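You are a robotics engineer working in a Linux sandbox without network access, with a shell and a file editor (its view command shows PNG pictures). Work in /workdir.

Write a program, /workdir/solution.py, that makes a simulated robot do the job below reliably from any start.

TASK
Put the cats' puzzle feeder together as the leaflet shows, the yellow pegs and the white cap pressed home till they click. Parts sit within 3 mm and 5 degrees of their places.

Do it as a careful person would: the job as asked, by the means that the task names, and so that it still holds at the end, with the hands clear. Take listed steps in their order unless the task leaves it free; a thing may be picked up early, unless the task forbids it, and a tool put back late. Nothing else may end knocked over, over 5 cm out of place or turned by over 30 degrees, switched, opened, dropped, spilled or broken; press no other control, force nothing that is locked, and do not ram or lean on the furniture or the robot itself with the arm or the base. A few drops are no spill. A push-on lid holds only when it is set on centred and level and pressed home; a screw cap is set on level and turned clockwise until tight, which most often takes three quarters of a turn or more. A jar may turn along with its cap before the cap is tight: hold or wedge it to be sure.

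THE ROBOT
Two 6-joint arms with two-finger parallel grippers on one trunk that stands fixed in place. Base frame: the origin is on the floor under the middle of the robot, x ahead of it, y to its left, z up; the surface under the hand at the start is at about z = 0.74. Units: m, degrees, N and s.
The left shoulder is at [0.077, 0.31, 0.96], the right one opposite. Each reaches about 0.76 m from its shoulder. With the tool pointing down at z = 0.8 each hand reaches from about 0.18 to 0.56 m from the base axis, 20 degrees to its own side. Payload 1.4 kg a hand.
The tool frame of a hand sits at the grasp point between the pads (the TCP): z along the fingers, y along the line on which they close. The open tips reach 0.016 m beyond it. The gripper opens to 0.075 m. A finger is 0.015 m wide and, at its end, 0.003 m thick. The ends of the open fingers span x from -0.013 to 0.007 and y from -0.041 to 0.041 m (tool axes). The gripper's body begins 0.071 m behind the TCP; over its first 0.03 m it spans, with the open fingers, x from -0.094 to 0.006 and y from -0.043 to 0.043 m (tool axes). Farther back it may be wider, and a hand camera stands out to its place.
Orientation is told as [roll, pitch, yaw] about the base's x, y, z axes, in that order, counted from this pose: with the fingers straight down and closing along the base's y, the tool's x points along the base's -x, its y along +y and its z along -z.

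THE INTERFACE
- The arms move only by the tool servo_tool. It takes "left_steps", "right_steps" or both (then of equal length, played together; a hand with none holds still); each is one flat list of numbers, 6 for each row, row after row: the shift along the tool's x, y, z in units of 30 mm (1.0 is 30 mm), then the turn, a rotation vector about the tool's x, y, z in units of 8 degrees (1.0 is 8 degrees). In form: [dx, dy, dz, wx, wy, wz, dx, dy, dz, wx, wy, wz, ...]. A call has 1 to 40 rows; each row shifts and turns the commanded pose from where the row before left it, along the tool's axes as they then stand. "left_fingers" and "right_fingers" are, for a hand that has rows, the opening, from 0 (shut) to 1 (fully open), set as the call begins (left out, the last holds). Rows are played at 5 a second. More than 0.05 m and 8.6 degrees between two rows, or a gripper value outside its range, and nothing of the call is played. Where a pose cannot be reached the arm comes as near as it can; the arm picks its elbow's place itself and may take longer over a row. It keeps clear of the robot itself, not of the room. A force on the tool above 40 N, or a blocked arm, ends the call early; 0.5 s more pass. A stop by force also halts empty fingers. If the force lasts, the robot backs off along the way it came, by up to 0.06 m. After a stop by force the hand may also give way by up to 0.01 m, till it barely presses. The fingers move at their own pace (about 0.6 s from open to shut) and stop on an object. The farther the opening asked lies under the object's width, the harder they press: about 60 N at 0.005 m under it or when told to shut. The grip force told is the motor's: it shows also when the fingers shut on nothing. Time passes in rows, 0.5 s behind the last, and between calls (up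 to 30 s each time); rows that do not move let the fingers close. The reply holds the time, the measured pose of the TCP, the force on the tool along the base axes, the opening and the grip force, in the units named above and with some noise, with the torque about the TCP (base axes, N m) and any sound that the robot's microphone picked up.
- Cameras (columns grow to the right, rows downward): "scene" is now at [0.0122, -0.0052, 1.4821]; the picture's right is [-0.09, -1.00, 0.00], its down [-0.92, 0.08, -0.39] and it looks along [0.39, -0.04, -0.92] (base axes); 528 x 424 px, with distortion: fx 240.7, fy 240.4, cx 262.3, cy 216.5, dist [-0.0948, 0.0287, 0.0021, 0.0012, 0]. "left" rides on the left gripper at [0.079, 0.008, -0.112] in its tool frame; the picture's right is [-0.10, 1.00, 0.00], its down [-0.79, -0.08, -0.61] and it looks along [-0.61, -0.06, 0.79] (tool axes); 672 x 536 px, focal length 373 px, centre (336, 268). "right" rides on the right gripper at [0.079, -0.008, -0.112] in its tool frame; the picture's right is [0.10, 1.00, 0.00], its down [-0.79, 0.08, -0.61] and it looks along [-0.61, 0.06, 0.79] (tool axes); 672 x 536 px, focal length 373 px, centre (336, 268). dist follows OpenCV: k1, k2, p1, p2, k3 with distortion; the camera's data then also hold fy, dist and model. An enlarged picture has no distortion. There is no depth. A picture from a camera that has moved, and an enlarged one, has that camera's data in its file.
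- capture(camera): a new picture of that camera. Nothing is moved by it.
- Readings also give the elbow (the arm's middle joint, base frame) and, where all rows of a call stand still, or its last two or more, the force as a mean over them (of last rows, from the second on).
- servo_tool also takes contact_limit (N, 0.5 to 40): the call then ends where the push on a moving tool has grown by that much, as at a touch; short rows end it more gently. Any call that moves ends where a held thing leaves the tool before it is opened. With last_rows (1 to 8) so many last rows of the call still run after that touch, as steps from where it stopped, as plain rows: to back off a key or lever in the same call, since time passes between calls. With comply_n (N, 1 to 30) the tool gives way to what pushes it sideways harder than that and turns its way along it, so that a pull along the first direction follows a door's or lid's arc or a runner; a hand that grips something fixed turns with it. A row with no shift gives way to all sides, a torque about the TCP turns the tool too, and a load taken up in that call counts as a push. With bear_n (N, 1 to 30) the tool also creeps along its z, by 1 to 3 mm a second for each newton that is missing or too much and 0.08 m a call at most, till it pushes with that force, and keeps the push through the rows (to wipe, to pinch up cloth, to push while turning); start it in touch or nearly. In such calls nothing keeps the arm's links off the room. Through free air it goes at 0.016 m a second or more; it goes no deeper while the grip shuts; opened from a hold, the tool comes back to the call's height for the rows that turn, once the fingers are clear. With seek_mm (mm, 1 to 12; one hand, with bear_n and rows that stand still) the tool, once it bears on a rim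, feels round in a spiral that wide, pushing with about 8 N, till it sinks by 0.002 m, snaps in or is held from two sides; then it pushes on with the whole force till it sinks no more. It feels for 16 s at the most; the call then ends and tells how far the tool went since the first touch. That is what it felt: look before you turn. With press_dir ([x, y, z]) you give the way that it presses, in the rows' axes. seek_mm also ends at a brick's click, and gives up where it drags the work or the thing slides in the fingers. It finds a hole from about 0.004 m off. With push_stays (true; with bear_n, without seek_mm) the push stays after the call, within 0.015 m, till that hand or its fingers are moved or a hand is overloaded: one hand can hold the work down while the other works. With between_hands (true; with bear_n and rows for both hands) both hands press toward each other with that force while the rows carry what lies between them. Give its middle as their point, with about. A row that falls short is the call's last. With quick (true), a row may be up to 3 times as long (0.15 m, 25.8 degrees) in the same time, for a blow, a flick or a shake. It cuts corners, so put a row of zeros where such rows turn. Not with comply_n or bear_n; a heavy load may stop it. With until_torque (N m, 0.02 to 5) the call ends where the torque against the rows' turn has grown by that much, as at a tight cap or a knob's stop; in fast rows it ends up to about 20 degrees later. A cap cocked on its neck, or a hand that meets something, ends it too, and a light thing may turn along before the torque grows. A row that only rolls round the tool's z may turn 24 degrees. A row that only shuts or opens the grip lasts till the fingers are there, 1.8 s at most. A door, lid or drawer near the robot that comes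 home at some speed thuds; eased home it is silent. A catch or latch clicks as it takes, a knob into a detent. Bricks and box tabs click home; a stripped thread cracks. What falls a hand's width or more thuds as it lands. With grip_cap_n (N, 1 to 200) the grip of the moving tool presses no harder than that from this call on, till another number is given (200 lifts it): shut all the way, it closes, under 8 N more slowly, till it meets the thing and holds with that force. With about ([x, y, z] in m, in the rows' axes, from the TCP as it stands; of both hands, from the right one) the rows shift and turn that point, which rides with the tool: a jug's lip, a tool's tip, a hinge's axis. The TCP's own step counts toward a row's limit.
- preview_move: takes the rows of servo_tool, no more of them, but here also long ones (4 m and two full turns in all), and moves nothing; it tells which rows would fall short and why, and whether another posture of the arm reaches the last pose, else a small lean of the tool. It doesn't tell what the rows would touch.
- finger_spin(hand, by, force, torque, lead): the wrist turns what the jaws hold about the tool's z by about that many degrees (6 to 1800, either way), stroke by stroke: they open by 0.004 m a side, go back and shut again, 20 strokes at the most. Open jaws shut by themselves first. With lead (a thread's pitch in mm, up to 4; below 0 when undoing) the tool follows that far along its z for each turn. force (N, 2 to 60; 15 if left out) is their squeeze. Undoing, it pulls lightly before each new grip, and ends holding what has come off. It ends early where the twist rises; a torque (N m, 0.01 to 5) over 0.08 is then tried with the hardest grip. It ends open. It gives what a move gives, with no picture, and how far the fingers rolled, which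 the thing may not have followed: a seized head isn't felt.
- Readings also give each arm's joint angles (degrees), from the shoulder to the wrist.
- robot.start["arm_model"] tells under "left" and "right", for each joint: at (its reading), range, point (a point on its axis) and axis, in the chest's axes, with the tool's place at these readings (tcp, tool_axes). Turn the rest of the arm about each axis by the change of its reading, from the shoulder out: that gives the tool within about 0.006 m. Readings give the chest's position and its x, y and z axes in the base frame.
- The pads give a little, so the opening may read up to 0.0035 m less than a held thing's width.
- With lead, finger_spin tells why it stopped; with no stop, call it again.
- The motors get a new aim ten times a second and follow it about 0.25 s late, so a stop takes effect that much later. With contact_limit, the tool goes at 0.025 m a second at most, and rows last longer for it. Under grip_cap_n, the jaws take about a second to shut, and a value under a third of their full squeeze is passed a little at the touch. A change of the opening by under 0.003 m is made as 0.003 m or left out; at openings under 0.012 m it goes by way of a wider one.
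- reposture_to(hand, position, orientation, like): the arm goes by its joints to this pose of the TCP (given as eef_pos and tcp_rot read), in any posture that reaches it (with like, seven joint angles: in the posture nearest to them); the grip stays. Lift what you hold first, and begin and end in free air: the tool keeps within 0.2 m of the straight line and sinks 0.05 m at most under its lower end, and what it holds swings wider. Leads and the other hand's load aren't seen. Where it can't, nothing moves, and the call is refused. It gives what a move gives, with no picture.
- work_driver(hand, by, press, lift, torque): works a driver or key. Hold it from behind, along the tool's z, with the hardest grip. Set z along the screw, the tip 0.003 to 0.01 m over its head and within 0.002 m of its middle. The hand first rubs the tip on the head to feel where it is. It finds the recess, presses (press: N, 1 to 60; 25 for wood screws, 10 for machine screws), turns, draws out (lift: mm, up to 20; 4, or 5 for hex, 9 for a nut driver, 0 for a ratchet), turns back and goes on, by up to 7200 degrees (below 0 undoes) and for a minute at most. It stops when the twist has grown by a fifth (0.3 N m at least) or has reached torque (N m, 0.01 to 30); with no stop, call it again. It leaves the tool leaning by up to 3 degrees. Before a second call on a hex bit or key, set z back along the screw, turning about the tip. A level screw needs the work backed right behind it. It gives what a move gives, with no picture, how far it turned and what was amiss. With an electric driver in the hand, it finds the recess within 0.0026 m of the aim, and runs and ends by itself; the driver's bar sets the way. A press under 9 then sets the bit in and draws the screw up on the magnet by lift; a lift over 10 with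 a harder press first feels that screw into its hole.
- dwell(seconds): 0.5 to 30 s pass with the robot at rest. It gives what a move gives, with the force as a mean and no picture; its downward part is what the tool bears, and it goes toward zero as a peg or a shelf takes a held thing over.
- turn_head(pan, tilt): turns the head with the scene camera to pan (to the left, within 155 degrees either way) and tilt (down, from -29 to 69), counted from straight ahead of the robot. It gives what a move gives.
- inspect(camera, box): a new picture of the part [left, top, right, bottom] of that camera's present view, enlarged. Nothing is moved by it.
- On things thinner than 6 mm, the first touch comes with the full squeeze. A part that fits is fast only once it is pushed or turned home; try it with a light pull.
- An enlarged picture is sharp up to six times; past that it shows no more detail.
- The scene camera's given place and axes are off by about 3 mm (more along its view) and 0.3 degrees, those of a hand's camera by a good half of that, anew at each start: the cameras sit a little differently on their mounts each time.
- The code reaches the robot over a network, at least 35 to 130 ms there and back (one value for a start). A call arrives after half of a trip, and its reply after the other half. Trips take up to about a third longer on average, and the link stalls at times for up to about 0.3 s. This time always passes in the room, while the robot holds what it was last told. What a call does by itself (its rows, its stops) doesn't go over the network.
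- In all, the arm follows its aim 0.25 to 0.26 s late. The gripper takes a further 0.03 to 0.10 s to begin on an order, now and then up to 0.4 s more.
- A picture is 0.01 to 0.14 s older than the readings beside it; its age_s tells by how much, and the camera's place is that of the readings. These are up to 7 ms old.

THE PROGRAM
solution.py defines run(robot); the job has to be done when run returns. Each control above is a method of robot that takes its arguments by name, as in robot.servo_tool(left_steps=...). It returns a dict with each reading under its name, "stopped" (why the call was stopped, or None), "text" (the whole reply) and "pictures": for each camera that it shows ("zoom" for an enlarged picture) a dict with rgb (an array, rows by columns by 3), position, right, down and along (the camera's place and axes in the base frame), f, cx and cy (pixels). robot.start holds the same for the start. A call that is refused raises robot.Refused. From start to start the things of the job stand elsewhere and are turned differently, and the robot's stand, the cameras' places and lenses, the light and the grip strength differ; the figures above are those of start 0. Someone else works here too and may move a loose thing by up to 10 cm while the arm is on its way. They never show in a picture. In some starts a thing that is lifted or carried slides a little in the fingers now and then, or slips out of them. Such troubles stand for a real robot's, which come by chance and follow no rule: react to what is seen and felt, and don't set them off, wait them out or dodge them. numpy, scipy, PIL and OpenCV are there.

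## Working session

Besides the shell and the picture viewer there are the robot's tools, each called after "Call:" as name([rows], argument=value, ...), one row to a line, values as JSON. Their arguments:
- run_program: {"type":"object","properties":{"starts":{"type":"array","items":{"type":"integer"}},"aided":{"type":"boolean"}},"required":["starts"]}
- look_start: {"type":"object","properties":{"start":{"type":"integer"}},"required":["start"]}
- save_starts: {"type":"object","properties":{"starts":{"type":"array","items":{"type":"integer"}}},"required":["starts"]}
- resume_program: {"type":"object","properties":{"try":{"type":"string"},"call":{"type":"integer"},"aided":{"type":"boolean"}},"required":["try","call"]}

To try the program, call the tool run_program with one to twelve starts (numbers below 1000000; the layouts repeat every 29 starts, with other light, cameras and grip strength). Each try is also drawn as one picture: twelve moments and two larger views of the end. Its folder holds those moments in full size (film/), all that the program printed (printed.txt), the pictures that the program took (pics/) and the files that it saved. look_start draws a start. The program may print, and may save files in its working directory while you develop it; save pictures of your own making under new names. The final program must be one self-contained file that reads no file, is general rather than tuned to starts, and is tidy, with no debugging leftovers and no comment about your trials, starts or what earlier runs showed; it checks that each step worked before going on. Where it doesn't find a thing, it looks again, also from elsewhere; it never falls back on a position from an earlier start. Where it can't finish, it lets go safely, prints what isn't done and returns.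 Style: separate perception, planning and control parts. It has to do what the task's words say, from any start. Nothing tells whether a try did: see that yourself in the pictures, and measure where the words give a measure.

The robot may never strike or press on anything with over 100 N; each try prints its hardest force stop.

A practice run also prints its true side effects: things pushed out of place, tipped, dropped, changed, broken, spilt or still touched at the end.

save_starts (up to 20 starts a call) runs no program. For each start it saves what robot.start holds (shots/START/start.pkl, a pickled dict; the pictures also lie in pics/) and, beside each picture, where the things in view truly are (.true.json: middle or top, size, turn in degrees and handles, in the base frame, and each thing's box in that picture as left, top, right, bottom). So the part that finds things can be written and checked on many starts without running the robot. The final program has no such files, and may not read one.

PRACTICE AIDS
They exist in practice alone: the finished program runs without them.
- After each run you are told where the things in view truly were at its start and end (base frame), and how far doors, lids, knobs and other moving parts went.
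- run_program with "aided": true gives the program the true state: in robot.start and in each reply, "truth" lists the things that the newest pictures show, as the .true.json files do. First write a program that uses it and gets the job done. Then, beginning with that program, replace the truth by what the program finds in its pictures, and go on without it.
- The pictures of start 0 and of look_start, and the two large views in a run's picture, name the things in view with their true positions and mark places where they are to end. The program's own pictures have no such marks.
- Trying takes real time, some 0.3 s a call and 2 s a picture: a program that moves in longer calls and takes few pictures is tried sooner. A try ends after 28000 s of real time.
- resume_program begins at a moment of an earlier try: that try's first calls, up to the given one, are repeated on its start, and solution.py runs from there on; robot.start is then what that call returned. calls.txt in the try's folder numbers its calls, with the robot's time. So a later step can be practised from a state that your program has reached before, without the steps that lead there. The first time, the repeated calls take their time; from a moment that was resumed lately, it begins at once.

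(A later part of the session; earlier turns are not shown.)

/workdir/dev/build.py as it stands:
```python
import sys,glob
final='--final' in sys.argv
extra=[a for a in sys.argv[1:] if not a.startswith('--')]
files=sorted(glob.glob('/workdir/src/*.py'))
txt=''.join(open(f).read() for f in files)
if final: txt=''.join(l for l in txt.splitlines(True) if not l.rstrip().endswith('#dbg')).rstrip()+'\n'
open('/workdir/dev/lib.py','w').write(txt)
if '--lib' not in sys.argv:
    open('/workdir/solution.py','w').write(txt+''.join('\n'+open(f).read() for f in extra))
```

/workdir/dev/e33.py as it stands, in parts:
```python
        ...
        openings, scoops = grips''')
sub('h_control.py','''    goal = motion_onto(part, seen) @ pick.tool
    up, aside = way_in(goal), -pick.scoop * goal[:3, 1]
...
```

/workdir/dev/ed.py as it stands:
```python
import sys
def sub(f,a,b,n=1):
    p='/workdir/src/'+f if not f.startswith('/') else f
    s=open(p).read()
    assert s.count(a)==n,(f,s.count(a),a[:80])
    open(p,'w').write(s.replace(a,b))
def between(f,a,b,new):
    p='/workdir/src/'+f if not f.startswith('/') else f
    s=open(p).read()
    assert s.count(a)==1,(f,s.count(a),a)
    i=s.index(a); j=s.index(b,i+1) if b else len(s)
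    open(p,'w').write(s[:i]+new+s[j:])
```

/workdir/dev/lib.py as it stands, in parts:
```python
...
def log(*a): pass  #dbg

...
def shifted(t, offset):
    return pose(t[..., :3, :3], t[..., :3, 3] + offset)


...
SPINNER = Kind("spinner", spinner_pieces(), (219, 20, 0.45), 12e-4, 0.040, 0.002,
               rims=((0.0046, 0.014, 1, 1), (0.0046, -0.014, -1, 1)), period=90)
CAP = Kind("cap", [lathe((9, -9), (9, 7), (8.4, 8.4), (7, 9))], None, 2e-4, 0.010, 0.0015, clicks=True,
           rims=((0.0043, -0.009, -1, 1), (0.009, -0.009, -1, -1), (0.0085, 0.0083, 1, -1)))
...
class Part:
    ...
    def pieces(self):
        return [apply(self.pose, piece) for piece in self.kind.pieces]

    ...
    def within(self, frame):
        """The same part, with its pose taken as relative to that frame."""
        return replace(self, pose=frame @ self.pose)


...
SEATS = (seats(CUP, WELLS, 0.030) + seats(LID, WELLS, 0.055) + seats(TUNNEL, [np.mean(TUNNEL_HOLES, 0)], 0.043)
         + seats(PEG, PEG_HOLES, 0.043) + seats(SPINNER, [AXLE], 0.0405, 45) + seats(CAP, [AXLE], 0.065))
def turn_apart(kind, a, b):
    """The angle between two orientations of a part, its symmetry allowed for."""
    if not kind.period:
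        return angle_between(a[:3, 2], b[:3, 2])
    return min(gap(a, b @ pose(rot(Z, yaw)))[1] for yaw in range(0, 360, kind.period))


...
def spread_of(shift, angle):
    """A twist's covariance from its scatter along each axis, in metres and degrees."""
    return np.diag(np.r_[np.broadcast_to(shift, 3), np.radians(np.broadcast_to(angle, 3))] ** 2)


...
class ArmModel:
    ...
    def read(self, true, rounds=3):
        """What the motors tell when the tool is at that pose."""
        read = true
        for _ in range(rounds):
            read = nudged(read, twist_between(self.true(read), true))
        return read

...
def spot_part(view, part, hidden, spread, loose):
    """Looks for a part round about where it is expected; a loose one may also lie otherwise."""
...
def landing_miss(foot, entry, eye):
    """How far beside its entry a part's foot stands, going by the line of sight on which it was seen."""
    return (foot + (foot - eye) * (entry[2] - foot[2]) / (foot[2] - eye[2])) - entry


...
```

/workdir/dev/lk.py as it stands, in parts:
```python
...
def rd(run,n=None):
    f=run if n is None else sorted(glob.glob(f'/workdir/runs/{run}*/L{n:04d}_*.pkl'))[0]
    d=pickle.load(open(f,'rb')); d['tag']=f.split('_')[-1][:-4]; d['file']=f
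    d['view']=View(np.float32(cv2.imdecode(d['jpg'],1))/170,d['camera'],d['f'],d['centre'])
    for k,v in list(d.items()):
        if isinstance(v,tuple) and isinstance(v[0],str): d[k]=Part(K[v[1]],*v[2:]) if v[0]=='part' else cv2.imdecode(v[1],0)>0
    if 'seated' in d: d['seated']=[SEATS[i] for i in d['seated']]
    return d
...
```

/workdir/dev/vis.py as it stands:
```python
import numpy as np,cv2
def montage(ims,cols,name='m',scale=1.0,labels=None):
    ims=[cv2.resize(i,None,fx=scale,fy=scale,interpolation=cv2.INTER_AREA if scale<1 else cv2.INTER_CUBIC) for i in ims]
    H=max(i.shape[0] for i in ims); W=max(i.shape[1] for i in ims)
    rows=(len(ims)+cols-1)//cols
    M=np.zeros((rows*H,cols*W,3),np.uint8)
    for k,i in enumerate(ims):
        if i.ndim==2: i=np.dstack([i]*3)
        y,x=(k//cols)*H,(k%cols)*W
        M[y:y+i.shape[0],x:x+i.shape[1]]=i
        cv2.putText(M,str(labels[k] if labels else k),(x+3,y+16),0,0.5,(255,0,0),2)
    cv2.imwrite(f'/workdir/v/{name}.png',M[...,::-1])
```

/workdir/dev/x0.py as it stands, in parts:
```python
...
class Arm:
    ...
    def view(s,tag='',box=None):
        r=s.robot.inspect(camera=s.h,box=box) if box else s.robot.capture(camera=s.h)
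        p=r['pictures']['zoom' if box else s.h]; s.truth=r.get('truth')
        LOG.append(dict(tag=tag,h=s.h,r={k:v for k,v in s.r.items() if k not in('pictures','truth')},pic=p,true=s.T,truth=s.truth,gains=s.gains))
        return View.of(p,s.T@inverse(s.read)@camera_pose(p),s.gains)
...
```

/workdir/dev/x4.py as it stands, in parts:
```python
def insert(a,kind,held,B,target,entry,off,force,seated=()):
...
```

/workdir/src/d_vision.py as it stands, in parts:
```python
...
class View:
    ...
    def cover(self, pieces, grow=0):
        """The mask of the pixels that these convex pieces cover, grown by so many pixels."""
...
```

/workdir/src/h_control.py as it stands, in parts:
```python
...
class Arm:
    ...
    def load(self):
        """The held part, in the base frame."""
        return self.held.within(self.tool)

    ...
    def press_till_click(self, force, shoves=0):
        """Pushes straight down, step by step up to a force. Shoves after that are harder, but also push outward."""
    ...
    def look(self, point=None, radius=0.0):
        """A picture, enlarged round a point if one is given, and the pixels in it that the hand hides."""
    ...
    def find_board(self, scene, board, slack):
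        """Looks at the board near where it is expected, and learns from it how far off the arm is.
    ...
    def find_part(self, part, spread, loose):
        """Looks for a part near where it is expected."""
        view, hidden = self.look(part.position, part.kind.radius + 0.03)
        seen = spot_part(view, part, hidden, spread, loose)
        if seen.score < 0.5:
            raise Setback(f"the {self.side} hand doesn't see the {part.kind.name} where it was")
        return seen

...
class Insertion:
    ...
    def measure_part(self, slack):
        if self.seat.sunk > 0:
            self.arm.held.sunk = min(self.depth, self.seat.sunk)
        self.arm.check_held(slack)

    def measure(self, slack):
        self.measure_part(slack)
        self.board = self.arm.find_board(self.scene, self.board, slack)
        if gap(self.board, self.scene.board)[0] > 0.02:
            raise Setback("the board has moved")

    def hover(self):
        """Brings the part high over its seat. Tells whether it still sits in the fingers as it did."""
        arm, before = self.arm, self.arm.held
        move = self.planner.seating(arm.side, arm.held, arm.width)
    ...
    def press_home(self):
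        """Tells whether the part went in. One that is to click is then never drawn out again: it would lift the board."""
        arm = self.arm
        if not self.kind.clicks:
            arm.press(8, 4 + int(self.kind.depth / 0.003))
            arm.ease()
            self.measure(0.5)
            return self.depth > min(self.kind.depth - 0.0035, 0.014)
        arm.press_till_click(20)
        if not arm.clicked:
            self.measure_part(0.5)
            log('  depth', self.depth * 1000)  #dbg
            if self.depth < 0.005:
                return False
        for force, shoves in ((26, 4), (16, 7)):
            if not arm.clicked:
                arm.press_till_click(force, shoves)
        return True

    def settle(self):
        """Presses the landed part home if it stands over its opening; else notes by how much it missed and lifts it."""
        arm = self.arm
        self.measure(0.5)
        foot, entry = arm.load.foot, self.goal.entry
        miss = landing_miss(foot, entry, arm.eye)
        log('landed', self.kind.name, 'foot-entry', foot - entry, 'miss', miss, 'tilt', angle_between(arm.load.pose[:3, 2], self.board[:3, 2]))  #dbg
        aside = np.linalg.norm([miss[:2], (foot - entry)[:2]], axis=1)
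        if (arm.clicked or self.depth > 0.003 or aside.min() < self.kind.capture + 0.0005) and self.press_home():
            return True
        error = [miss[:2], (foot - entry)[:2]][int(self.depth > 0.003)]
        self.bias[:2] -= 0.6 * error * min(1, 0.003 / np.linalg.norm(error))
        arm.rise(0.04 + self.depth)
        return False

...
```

```bash
cd /workdir; grep -n "^def \|^class " src/d_vision.py; sed -n '/^def circle/,/^def refine/p' src/d_vision.py; sed -n '/^def refine/,/^def agreement/p' src/d_vision.py; sed -n '/^def landing_miss/,/^$/p' src/*.py
```

```text
9:class View:
86:def camera_pose(picture):
90:def stitch(tiles, f=1100):
102:def white_balance(view):
112:def surroundings(view, values, radius):
118:def without_glare(view, burnt):
126:def hsv(rgb):
131:def hue_near(hue, middle, tolerance):
135:def likeness(kind, colours):
152:class Edges:
174:def silhouette(view, pieces, spacing):
199:def curve_normals(view, points, tangents, outward):
207:def circle(view, frame, middle, radius, spacing):
218:def find_edges(view, points, normals, reach, hidden, strength, outer=False):
245:def slope(profiles):
249:def beside(values, pixels):
255:def contrast(profiles, shading=1.0):
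262:def outline_strength(kind):
274:def hollow_strength(profiles):
280:def board_rim_strength(profiles):
288:def part_edges(view, part, reach, hidden):
304:def refine(start, measure, spread, reaches, expected=None):
334:def spread_of(shift, angle):
339:def agreement(edges, tolerance=0.0006):
def circle(view, frame, middle, radius, spacing):
    """Points on a level circle of a frame, with the outward normals in the picture."""
    count = int(np.clip(2 * np.pi * radius * view.scale(apply(frame, middle)) / spacing, 12, 48))
    spokes = ring(1, 0, count) @ frame[:3, :3].T
    points = apply(frame, middle) + radius * spokes
    return points, curve_normals(view, points, np.cross(frame[:3, 2], spokes), spokes)


STRIDE = 0.5  # pixels between the samples across an edge


def find_edges(view, points, normals, reach, hidden, strength, outer=False):
    """Searches along each normal for the best edge; strength rates the places on the colour profiles."""
    reach = max(reach, 1.5)
    pixels = view.project(points)
    clear = view.local(points)[:, 2] > 0.03
    for along in (-3, 0, 3):
        clear &= ~view.lookup(hidden, pixels + along * normals)
    points, normals, pixels = points[clear], normals[clear], pixels[clear]
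    if not len(points):
        return Edges(view, points, normals, np.zeros(0), np.zeros(0), np.zeros(0, bool))
    steps = np.arange(-np.ceil(reach / STRIDE) - 7, np.ceil(reach / STRIDE) + 8) * STRIDE
    places = pixels[:, None] + steps[:, None] * normals[:, None]
    tangents = np.c_[-normals[:, 1], normals[:, 0]][:, None]
    profiles = sum(view.colours(places + side * tangents) for side in (-1, 0, 1)) / 3
    rating = strength(profiles) * ~view.lookup(hidden, places)
    best = 6 + np.argmax((rating * (1 - 0.4 * (steps / (reach + 1)) ** 2))[:, 6:-6], 1)
    rows = np.arange(len(best))
    for _ in range(2):
        best = np.clip(best + np.sign(rating[rows, best + 1] - rating[rows, best - 1]).astype(int)
                       * (np.maximum(rating[rows, best + 1], rating[rows, best - 1]) > rating[rows, best]),
                       5, len(steps) - 6)
    before, peak, after = (rating[rows, best + k] for k in (-1, 0, 1))
    fine = np.clip((after - before) / np.maximum(2 * (2 * peak - before - after), 1e-9), -1, 1)
    weights = ramp(peak, 0.3, 1.0) * (peak >= np.maximum(before, after))
    return Edges(view, points, normals, steps[best] + fine * STRIDE, weights, np.full(len(points), outer))


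def slope(profiles):
    return gaussian_filter1d(profiles, 1.2, axis=1, order=1) / STRIDE


def beside(values, pixels):
    """Profile values that many pixels farther out."""
    index = np.clip(np.arange(values.shape[1]) + int(round(pixels / STRIDE)), 0, values.shape[1] - 1)
    return values[:, index]


def contrast(profiles, shading=1.0):
    """How fast the colour changes along the profiles; changes of brightness alone count by the given share."""
    change = slope(np.log(profiles + 0.05))
    brightness = change.mean(2)
    return np.hypot(1.5 * np.linalg.norm(change - brightness[..., None], axis=2), 1.7 * shading * brightness)


def outline_strength(kind):
    """Rates edges, and the higher where they have the kind's colour within and another without."""
    def strength(profiles):
        like = likeness(kind, hsv(profiles))
        within = np.maximum(beside(like, -2), beside(like, -3))
        without = np.minimum(beside(like, 2), beside(like, 3))
        if kind is CAP:  # its sides take on the colour of what it stands on
            return contrast(profiles, 0.7) / 0.025 * (0.6 + 0.4 * within) * (1 - 0.5 * without)
        return contrast(profiles, 0.35) / 0.04 * (0.3 + 0.7 * within) * (1 - 0.9 * without)
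    return strength


def hollow_strength(profiles):
    """Rates edges that are darker within."""
    brightness = profiles.mean(2)
    return slope(brightness) / (brightness.mean(1, keepdims=True) + 0.02) / 0.05


def board_rim_strength(profiles):
    """Rates edges that have the board's top within, and its shaded side or something paler without."""
    hue, saturation, _ = hsv(profiles)
    wood = beside(hue_near(hue, 39, 9) * ramp(saturation, 0.36, 0.46), -2.5)
    return contrast(profiles) / 0.06 * wood * np.maximum(ramp(-slope(saturation), 0.005, 0.03),
                                                         ramp(-hollow_strength(profiles), 0.7, 1.5))


def part_edges(view, part, reach, hidden):
    """A part's outline and openings, measured in a picture; reach is in metres."""
    scale = view.scale(part.position)
    spacing = max(2.5, 0.0015 * scale)
    points, normals = silhouette(view, part.pieces(), spacing)
    shown = (points - part.foot) @ part.pose[:3, 2] > part.sunk - 0.0003
    found = [find_edges(view, points[shown], normals[shown], reach * scale, hidden, outline_strength(part.kind), True)]
    for radius, z, facing, darker in part.kind.rims:
        in_sight = facing * part.pose[:3, 2] @ unit(view.eye - apply(part.pose, (0, 0, z))) > 0.3
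        if in_sight and (darker > 0 or not part.shaded):
            found.append(find_edges(view, *circle(view, part.pose, (0, 0, z), radius, spacing),
                                    min(reach, 0.5 * radius) * scale, hidden,
                                    lambda profiles: darker * hollow_strength(profiles)))
    return found


def refine(start, measure, spread, reaches, expected=None):
def refine(start, measure, spread, reaches, expected=None):
    """Fits a pose to edges.

    measure(pose, reach) gives a list of Edges; spread is the covariance of the twist by which the pose may differ
    from the expected one. Returns the pose, its covariance, and the last edges.
    """
    current, expected = start, start if expected is None else expected
    prior = np.zeros((7, 7))
    prior[:6, :6], prior[6, 6] = np.linalg.inv(spread), 1 / 0.35 ** 2  # the last unknown: outlines that seem too fat
    information = prior
    for reach in reaches:
        found = [e for e in measure(current, reach) if len(e.points)]
        if not found:
            break
        jacobian = np.vstack([np.c_[e.jacobian(current[:3, 3]), e.outer] for e in found])
        offsets = np.concatenate([e.offsets for e in found])
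        weights = np.concatenate([e.weights * e.trust for e in found])
        width = np.concatenate([np.full(len(e.points), max(0.6, 0.35 * reach * e.view.scale(e.points.mean(0))))
                                for e in found])
        weights = weights / (0.7 * width) ** 2 / max(1.0, weights.sum() / 40)
        pull = prior @ np.r_[twist_between(current, expected), 0]
        step = np.zeros(7)
        for softness in (4, 2, 1, 1):
            robust = weights / (1 + ((offsets - jacobian @ step) / (softness * width)) ** 2) ** 2
            information = prior + jacobian.T @ (robust[:, None] * jacobian)
            step = np.linalg.solve(information, pull + jacobian.T @ (robust * offsets))
        current = nudged(current, step[:6])
    return current, np.linalg.inv(information)[:6, :6], measure(current, reaches[-1])


def spread_of(shift, angle):
    """A twist's covariance from its scatter along each axis, in metres and degrees."""
    return np.diag(np.r_[np.broadcast_to(shift, 3), np.radians(np.broadcast_to(angle, 3))] ** 2)


def agreement(edges, tolerance=0.0006):
def landing_miss(foot, entry, eye):
    """How far beside its entry a part's foot stands, going by the line of sight on which it was seen."""
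    return (foot + (foot - eye) * (entry[2] - foot[2]) / (foot[2] - eye[2])) - entry
```

```bash
cd /workdir; cat > dev/k1.py <<'EOF'
from lk import *
import re
SP=SEATS[-2]; CS=SEATS[-1]
for run in sorted(glob.glob('/workdir/runs/040_*')+glob.glob('/workdir/runs/034_*')):
    L=open(run+'/log.txt').read().split('\n')
    out=[]
    for i,l in enumerate(L):
        if 'landed cap' not in l: continue
        n=int(l.split()[0]); d=rd(glob.glob(f'{run}/L{n:04d}_board.pkl')[0]); h=rd(glob.glob(f'{run}/L{n-1:04d}_held.pkl')[0])
        v=d['view']; exp=SP.within(d['seen']); t=time.time()
        seen=spot_part(v,exp,d['hidden'],spread_of(0.005,(0.7,0.7,8)),True)
        foot=h['seen'].foot; e0=CS.within(d['seen']).entry; e1=e0+seen.position-exp.position
        res='?'
        for m in L[i+1:i+25]:
            if 'landed' in m or 'SURVEY' in m: break
            if 'True' in m: res='IN';break
            if ' depth' in m: res='IN' if float(m.split()[-1])>6 else 'miss'; break
        f=lambda x:' '.join(f'{a*1000:5.1f}' for a in x)
        print(run[-11:],n,f'{res:4s}','old',f(landing_miss(foot,e0,v.eye)[:2]),'| new',f(landing_miss(foot,e1,v.eye)[:2]),'| direct',f(foot-e1),'| d',f(e1-e0),f'sc {seen.score:.2f} turn {turn_apart(SPINNER,seen.pose,exp.pose):.1f} {time.time()-t:.1f}s')
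EOF
cd dev; python3 k1.py
```

```text
/034_start1 824 IN   old  -3.8  -3.3 | new  -5.4  -4.8 | direct  -1.0  -0.9  -5.9 | d   2.8   2.7  -1.6 sc 0.79 turn 0.5 0.0s
034_start10 891 miss old   1.0   0.4 | new   3.3   1.4 | direct   2.9   1.4   0.3 | d  -0.7  -0.6  -1.3 sc 0.82 turn 0.3 0.1s
034_start10 906 IN   old  -0.9  -2.9 | new   1.4  -2.0 | direct   1.4  -0.2  -1.3 | d  -2.4   1.7  -2.0 sc 0.84 turn 0.1 0.0s
4_start1027 704 ?    old  -2.0  -7.1 | new  -1.6  -5.5 | direct  -0.6  -0.8  -7.5 | d  -0.0  -0.1  -2.4 sc 0.70 turn 0.3 0.2s
4_start1031 653 IN   old   0.3 -11.4 | new   0.3 -13.0 | direct  -0.0  -1.5  -8.0 | d  -0.1   3.6  -1.4 sc 0.75 turn 0.5 0.0s
4_start1055 679 IN   old  -1.9  -2.5 | new  -3.3  -2.2 | direct  -1.3  -0.8  -4.4 | d   2.4   0.3  -2.1 sc 0.74 turn 0.6 0.0s
4_start1055 710 IN   old  -1.6   7.7 | new  -3.1   7.7 | direct   0.3   0.9  -7.6 | d   2.4  -1.7  -1.9 sc 0.84 turn 0.8 0.0s
034_start15 752 IN   old   0.5 -10.3 | new   0.5  -8.0 | direct   0.5  -0.7  -7.1 | d  -0.0  -0.4  -1.8 sc 0.83 turn 0.3 0.0s
/034_start2 770 miss old  -0.9   1.3 | new   1.3   2.5 | direct   1.3   2.5  -0.0 | d   0.1  -1.2  -1.7 sc 0.82 turn 0.5 0.1s
/034_start2 785 IN   old -14.0  -1.3 | new -12.0  -0.0 | direct  -0.1   0.0  -8.0 | d   0.1  -1.3  -1.5 sc 0.82 turn 0.5 0.0s
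034_start21 799 IN   old  -0.7  -0.2 | new   0.2  -2.2 | direct  -0.1  -2.3   0.3 | d   0.5   2.5  -1.3 sc 0.85 turn 0.7 0.1s
034_start23 815 miss old   1.4  -0.1 | new   3.6   1.1 | direct   4.0  -0.6   3.2 | d  -2.4  -0.2  -1.9 sc 0.73 turn 0.5 0.0s
034_start23 830 miss old  -0.2   1.1 | new   2.0   2.5 | direct   2.4   0.4   3.8 | d  -2.5  -0.1  -2.3 sc 0.73 turn 0.6 0.0s
034_start23 845 miss old   0.4  -0.6 | new   2.6   0.7 | direct   2.9  -1.2   3.7 | d  -2.4  -0.1  -2.2 sc 0.72 turn 0.4 0.1s
034_start23 860 miss old  -1.4  -2.6 | new   0.8  -1.4 | direct   0.5  -0.7  -1.5 | d  -2.6  -0.1  -2.0 sc 0.70 turn 0.6 0.2s
034_start23 876 miss old   0.9   1.9 | new   3.2   3.2 | direct   3.9   1.0   4.3 | d  -2.7  -0.1  -2.2 sc 0.73 turn 0.4 0.0s
034_start23 892 miss old   1.3   1.1 | new   3.4   2.5 | direct   4.2  -0.0   5.3 | d  -2.5  -0.2  -2.4 sc 0.72 turn 0.4 0.2s
034_start23 907 miss old   0.1   0.9 | new   2.2   2.2 | direct   3.0  -0.4   5.4 | d  -2.5  -0.2  -2.4 sc 0.71 turn 0.5 0.2s
034_start23 922 miss old  -1.3  -4.2 | new   0.9  -2.8 | direct   0.5  -1.1  -3.7 | d  -2.4  -0.6  -1.6 sc 0.68 turn 0.4 0.2s
034_start23 976 IN   old  -3.7  -2.1 | new  -2.0  -0.5 | direct  -0.3   0.8  -2.1 | d   0.2  -0.2  -2.3 sc 0.73 turn 0.3 0.0s
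034_start25 735 IN   old -11.8  -0.0 | new  -8.9   1.1 | direct   1.1   0.0  -7.2 | d  -1.1  -1.3  -1.3 sc 0.75 turn 0.6 0.0s
034_start27 687 ?    old  -1.6  -2.8 | new   0.5  -2.3 | direct   0.5  -0.4  -1.3 | d  -2.3   2.4  -2.0 sc 0.78 turn 0.8 0.1s
034_start28 715 IN   old  -7.0  -7.2 | new  -5.6  -6.5 | direct  -1.3  -0.8  -7.4 | d  -0.7   0.2  -1.2 sc 0.75 turn 0.5 0.0s
040_start18 818 IN   old  -1.9  -3.4 | new   0.6  -2.4 | direct   0.8  -2.2  -0.2 | d  -1.2   0.5  -1.9 sc 0.80 turn 0.2 0.1s
0_start2003 701 IN   old   0.3  -8.6 | new   1.3  -7.9 | direct   0.2  -2.0  -4.6 | d  -1.7   3.6  -3.3 sc 0.72 turn 0.7 0.2s
040_start21 847 miss old  -3.1  -0.7 | new  -3.6  -4.4 | direct  -3.5  -4.3  -0.1 | d   3.3   5.5  -3.2 sc 0.85 turn 0.8 0.0s
040_start21 950 miss old  -3.8  -0.7 | new  -4.1  -4.4 | direct  -4.0  -4.3  -0.1 | d   3.2   5.6  -3.3 sc 0.85 turn 0.6 0.0s
040_start21 967 miss old  -0.7  -0.5 | new  -1.0  -4.1 | direct  -0.9  -4.1  -0.1 | d   3.3   5.7  -3.4 sc 0.83 turn 1.2 0.0s
040_start21 984 miss old   0.4   0.3 | new   0.3  -3.2 | direct   0.3  -3.2   0.0 | d   3.1   5.6  -3.4 sc 0.83 turn 1.3 0.1s
040_start21 1001 miss old  -0.0   0.4 | new  -0.2  -3.0 | direct   0.1  -2.8  -0.3 | d   3.0   5.3  -3.2 sc 0.85 turn 0.7 0.1s
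040_start21 1018 miss old  -0.3  -0.6 | new  -0.5  -4.1 | direct  -0.3  -4.0  -0.2 | d   3.2   5.5  -3.3 sc 0.85 turn 1.3 0.0s
040_start21 1035 miss old   0.2   0.5 | new  -0.0  -2.8 | direct   0.1  -2.7  -0.1 | d   3.2   5.2  -3.2 sc 0.86 turn 0.7 0.1s
040_start21 1052 miss old  -1.0  -0.6 | new  -1.3  -3.9 | direct  -1.2  -3.8  -0.1 | d   3.3   5.3  -3.3 sc 0.85 turn 0.5 0.0s
040_start21 1069 miss old  -0.0  -1.4 | new  -0.2  -4.7 | direct  -0.3  -4.8   0.1 | d   3.2   5.3  -3.3 sc 0.85 turn 0.8 0.0s
040_start21 1123 IN   old  -4.9  -1.6 | new  -5.3  -3.3 | direct  -0.7  -0.1  -5.3 | d   1.8   2.7  -1.8 sc 0.86 turn 0.7 0.0s
040_start23 723 IN   old  -7.5  -8.0 | new  -5.4  -6.8 | direct   0.7  -0.3  -8.8 | d  -1.8  -0.8  -0.5 sc 0.74 turn 0.7 0.0s
```

```bash
cd /workdir; awk '$1>=800 && $1<=925' runs/034_start23/log.txt | grep -E "held|landed|depth" | cut -c1-110 | head -48; python3 dev/lk.py 034_start23 814 859 906 s=.7
```

```text
804   held cap [-0.8 -0.1 0.6 | -0.4 -0.9 -0.3] score 0.86
806   held cap [-0.0 -0.0 0.1 | -0.0 0.5 -0.2] score 0.86
809   held cap [0.0 0.0 0.0 | -0.0 0.1 -0.4] score 0.87
814   held cap [0.0 0.0 -0.1 | -0.1 0.1 -0.2] score 0.87
815 landed cap foot-entry [1.6 -0.8 1.3] miss [1.4 -0.1 0.0] tilt 0.37
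818   held cap [-0.0 -0.0 0.1 | 0.0 -0.3 -0.4] score 0.87
818   depth -2.13
821   held cap [-0.0 0.0 0.0 | 0.1 -0.5 -0.3] score 0.84
824   held cap [0.0 -0.0 -0.0 | 0.2 0.1 -0.5] score 0.87
829   held cap [0.1 -0.0 -0.1 | -0.0 0.3 -0.3] score 0.87
830 landed cap foot-entry [0.5 -0.2 1.5] miss [0.3 0.7 0.0] tilt 0.49
833   held cap [-0.2 0.1 0.2 | 0.1 -0.8 -0.2] score 0.87
833   depth -1.51
836   held cap [-0.1 -0.0 0.0 | 0.2 -0.4 -0.2] score 0.85
839   held cap [0.0 0.0 -0.0 | 0.1 0.0 -0.3] score 0.87
844   held cap [0.0 0.0 -0.0 | -0.0 0.1 -0.3] score 0.87
845 landed cap foot-entry [0.6 -1.3 1.5] miss [0.4 -0.5 0.0] tilt 0.51
848   held cap [0.0 -0.0 -0.0 | 0.0 -0.1 -0.2] score 0.87
848   depth -4.75
851   held cap [0.1 0.0 -0.1 | -0.1 -0.5 -0.2] score 0.84
854   held cap [0.0 -0.0 -0.1 | -0.1 -0.0 0.1] score 0.83
859   held cap [0.0 -0.0 -0.0 | 0.0 -0.0 -0.4] score 0.86
860 landed cap foot-entry [-2.1 -0.8 -3.5] miss [-1.4 -2.6 0.0] tilt 0.46
863   held cap [0.0 -0.0 -0.0 | 0.0 -0.1 -0.4] score 0.86
863   depth 0.78
867   held cap [-0.0 -0.0 -0.0 | 0.1 -0.6 -0.4] score 0.86
870   held cap [0.1 -0.0 -0.1 | 0.2 0.1 -0.6] score 0.87
875   held cap [0.0 0.0 -0.0 | -0.1 -0.1 -0.5] score 0.87
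876 landed cap foot-entry [1.3 0.8 2.1] miss [0.9 1.9 0.0] tilt 0.51
879   held cap [0.0 -0.0 -0.1 | 0.0 -0.3 -0.4] score 0.87
879   depth -8.29
883   held cap [0.1 0.0 -0.1 | -0.0 -0.4 -0.4] score 0.87
886   held cap [0.1 -0.0 -0.1 | 0.1 0.0 -0.6] score 0.87
891   held cap [0.1 0.0 -0.1 | -0.1 0.0 -0.3] score 0.87
892 landed cap foot-entry [1.3 -0.2 2.7] miss [0.9 1.1 0.0] tilt 0.21
895   held cap [0.0 0.0 -0.0 | -0.0 -0.1 -0.3] score 0.87
895   depth -5.08
898   held cap [0.0 -0.0 -0.1 | 0.1 -0.5 -0.3] score 0.87
901   held cap [0.1 -0.0 -0.1 | 0.1 0.1 -0.3] score 0.87
906   held cap [0.0 0.0 -0.1 | -0.1 -0.0 -0.3] score 0.87
907 landed cap foot-entry [0.5 -0.5 2.9] miss [0.1 0.9 0.0] tilt 0.64
910   held cap [0.0 0.0 -0.1 | 0.0 -0.1 -0.2] score 0.87
910   depth -7.39
913   held cap [0.1 -0.0 -0.2 | 0.2 -0.6 -0.1] score 0.87
916   held cap [0.1 0.0 -0.1 | 0.1 -0.1 -0.3] score 0.87
921   held cap [0.1 -0.0 -0.1 | -0.1 -0.1 -0.2] score 0.87
922 landed cap foot-entry [-2.0 -1.7 -5.2] miss [-1.4 -4.1 0.0] tilt 0.73
925   held cap [0.1 -0.0 -0.1 | -0.0 -0.1 -0.2] score 0.87
```

View /workdir/v/m.png

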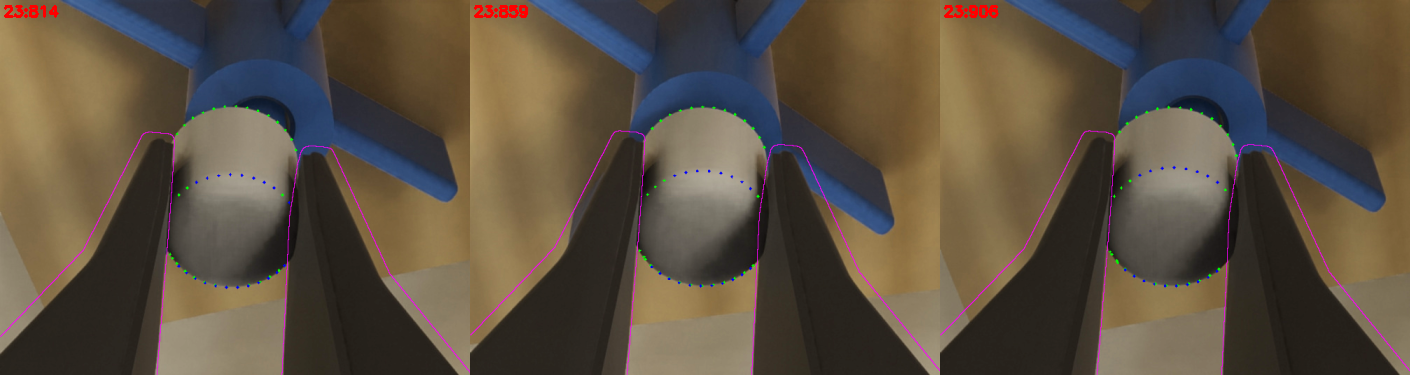

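```bash
cd /workdir; for k in cup lid tunnel peg spinner cap; do echo -n "$k: "; for d in runs/034_* runs/040_*; do echo -n "$(grep -c "landed $k" $d/log.txt) "; done; echo; done; echo; for d in runs/034_* runs/040_*; do echo -n "$(grep -A1 -B1 'landed spinner' $d/log.txt | grep -o 'share.*' | tr -d 'share' | tr '\n' ' ')|"; done; echo;  for d in runs/034_* runs/040_*; do echo -n "$(grep -B1 'landed peg' $d/log.txt | grep -o 'share.*' | tr -d 'share' | sort | head -1| tr '\n' ' ')|"; done
```

```text
cup: 4 4 3 3 3 3 6 3 3 3 3 3 7 3 3 3 
lid: 4 3 3 3 3 3 4 3 4 3 3 4 4 3 3 3 
tunnel: 2 1 1 1 1 1 1 1 1 1 1 1 2 1 1 1 
peg: 5 6 4 5 5 5 6 5 7 6 4 4 5 5 5 8 
spinner: 1 2 1 2 1 1 1 1 2 1 2 2 1 1 1 1 
cap: 1 2 1 1 2 1 2 1 9 1 1 1 1 1 10 1 

 0.70 | 0.67  0.70 | 0.80 | 0.68  0.63 | 0.73 | 0.70 | 0.69 | 0.60 | 0.54  0.53 | 0.67 | 0.66  0.74 | 0.67  0.67 | 0.72 | 0.68 | 0.63 | 0.58 |
 0.74 | 0.72 | 0.65 | 0.65 | 0.69 | 0.73 | 0.69 | 0.61 | 0.64 | 0.74 | 0.69 | 0.71 | 0.59 | 0.69 | 0.75 | 0.59 |
```

```bash
cd /workdir; python3 - <<'EOF'
import sys; sys.path.insert(0,'dev')
from ed import *
sub('h_control.py','''        view, hidden = self.look(part.position, part.kind.radius + 0.03)
''','''        view, hidden = self.look(part.position, part.kind.radius + 0.03)
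        hidden |= view.cover(self.load.pieces() if self.held else [], 6)
''')
sub('h_control.py','''        self.measure_part(slack)
        self.board = self.arm.find_board(self.scene, self.board, slack)
''','''        self.measure_part(slack)
        if self.kind is CAP:  # the spinner tells best where the axle is
            expected = next(seat for seat in SEATS if seat.kind is SPINNER).within(self.board)
            seen = self.arm.find_part(expected, spread_of(0.005, (0.7, 0.7, 8)), loose=True)
            self.board = shifted(self.board, seen.position - expected.position)
        else:
            self.board = self.arm.find_board(self.scene, self.board, slack)
''')
between('h_control.py','        arm.press_till_click(20)','    def settle(self):','''        arm.press_till_click(20)
        for force, shoves in ((26, 4), (16, 7)):
            if not arm.clicked:
                self.measure_part(0.5)
                log('  depth', self.depth * 1000)  #dbg
                if self.depth < 0.42 * self.kind.depth:
                    return False
                arm.press_till_click(force, shoves)
        return True

''')
EOF
python3 dev/build.py dev/dbg.py; grep -n "def cover" -A14 src/d_vision.py; grep -n "^7[78][0-9] " runs/040_start21/calls.txt | head -3; grep -E "^(76|77)[0-9] " runs/040_start21/log.txt | cut -c1-120;  grep -E "SURVEY" runs/034_start23/log.txt | tail -4 | cut -c1-120
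```

```text
57:    def cover(self, pieces, grow=0):
58-        """The mask of the pixels that these convex pieces cover, grown by so many pixels."""
59-        mask = np.zeros(self.size[::-1], np.uint8)
60-        for piece in pieces:
61-            if self.local(piece)[:, 2].max() > 0.02:
62-                hull = cv2.convexHull(np.int32(np.clip(self.project(piece), -2e4, 2e4) * 8))
63-                cv2.fillConvexPoly(mask, hull, 1, shift=3)
64-                if grow:
65-                    cv2.polylines(mask, [hull], True, 1, 2 * int(round(grow)) + 1, shift=3)
66-        return mask > 0
67-
68-    def lookup(self, mask, pixels):
69-        """A mask's values at pixels; what lies outside the picture counts as set."""
70-        x, y = np.moveaxis(np.clip(np.rint(pixels).astype(int), 0, self.size - 1), -1, 0)
71-        return mask[y, x] | ~self.inside(pixels)
770:770 941.7 s servo_tool
771:771 941.8 s inspect
772:772 941.8 s inspect
760   board [0.4 -0.0 0.2 | 0.1 0.3 0.2] share 0.63
760 landed spinner foot-entry [1.9 0.8 -13.5] miss [-13.4 2.8 0.0] tilt 1.02
761   press 8 17 False z 53.08
762   eased z 54.87
763   held spinner [-0.0 0.1 0.2 | -0.3 0.3 0.0] score 0.83
764   board [1.4 -0.5 -0.3 | 0.0 0.2 0.0] share 0.62
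765   let go z 55.13
767   board [-1.5 0.4 0.6 | 0.2 -0.2 -0.2] share 0.69
768   check spinner [2.7 0.9 -1.5] turn 1.14 score 0.90
768 finish spinner [2.7 0.9 -1.5] 0.90
778 SURVEY real 1130 cpu 159 sim 942 [361.8 -34.0] -9.57 seated 12 loose 1 trays 4
778 PICK cap [427.3 -520.0 755.3] t 4.32 merit -0.00 right r0.43 tilt14 spin-5 lean-2 m36 el95 (0, 0, 4, 0, 9, 0, 11, 10
740 SURVEY real 1338 cpu 148 sim 896 [350.5 -52.0] 119.07 seated 11 loose 2 trays 4
795 SURVEY real 1427 cpu 154 sim 951 [350.5 -52.1] 119.08 seated 12 loose 1 trays 4
955 SURVEY real 1660 cpu 165 sim 1080 [350.5 -52.1] 119.09 seated 12 loose 1 trays 4
992 SURVEY real 1724 cpu 175 sim 1122 [348.6 -54.4] 120.05 seated 13 loose 0 trays 4
```

```bash
cd /workdir; cat dev/r1.py | head -40; grep -l "resume\|robot.start\[" dev/*.py | tr '\n' ' '
```

```text
from lib import *
import json,glob
for s in range(15):
    f=glob.glob(f'/workdir/shots/{s}/pics/*scene*.true.json')[0]; tr=json.load(open(f))
    if isinstance(tr,dict): tr=tr.get('things',tr)
    B=[t for t in tr if 'board' in t['name']][0]; T=pose(rot(Z,B['yaw']),B['centre'])
    d=lambda p,h: np.linalg.norm((p-shoulder(h))[:2])
    def row(L): return ' '.join('%d/%d'%(d(apply(T,(*m,0)),'left')*100,d(apply(T,(*m,0)),'right')*100) for m in L)
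    print(s,np.round(B['centre'][:2],2),round(B['yaw']),'W',row(WELLS),'T',row([(-.1,-.048)]),'P',row(PEG_HOLES),'A',row([AXLE]))
    print('     ',' '.join('%s%d'%(t['name'].split()[-1][:3] if not t['name'][-1].isdigit() else t['name'].split()[-2][:3],100*min(d(np.array(t['centre']),h) for h in SIDE)) for t in tr if t is not B))
print(tr[:3])
dev/lib.py 
```

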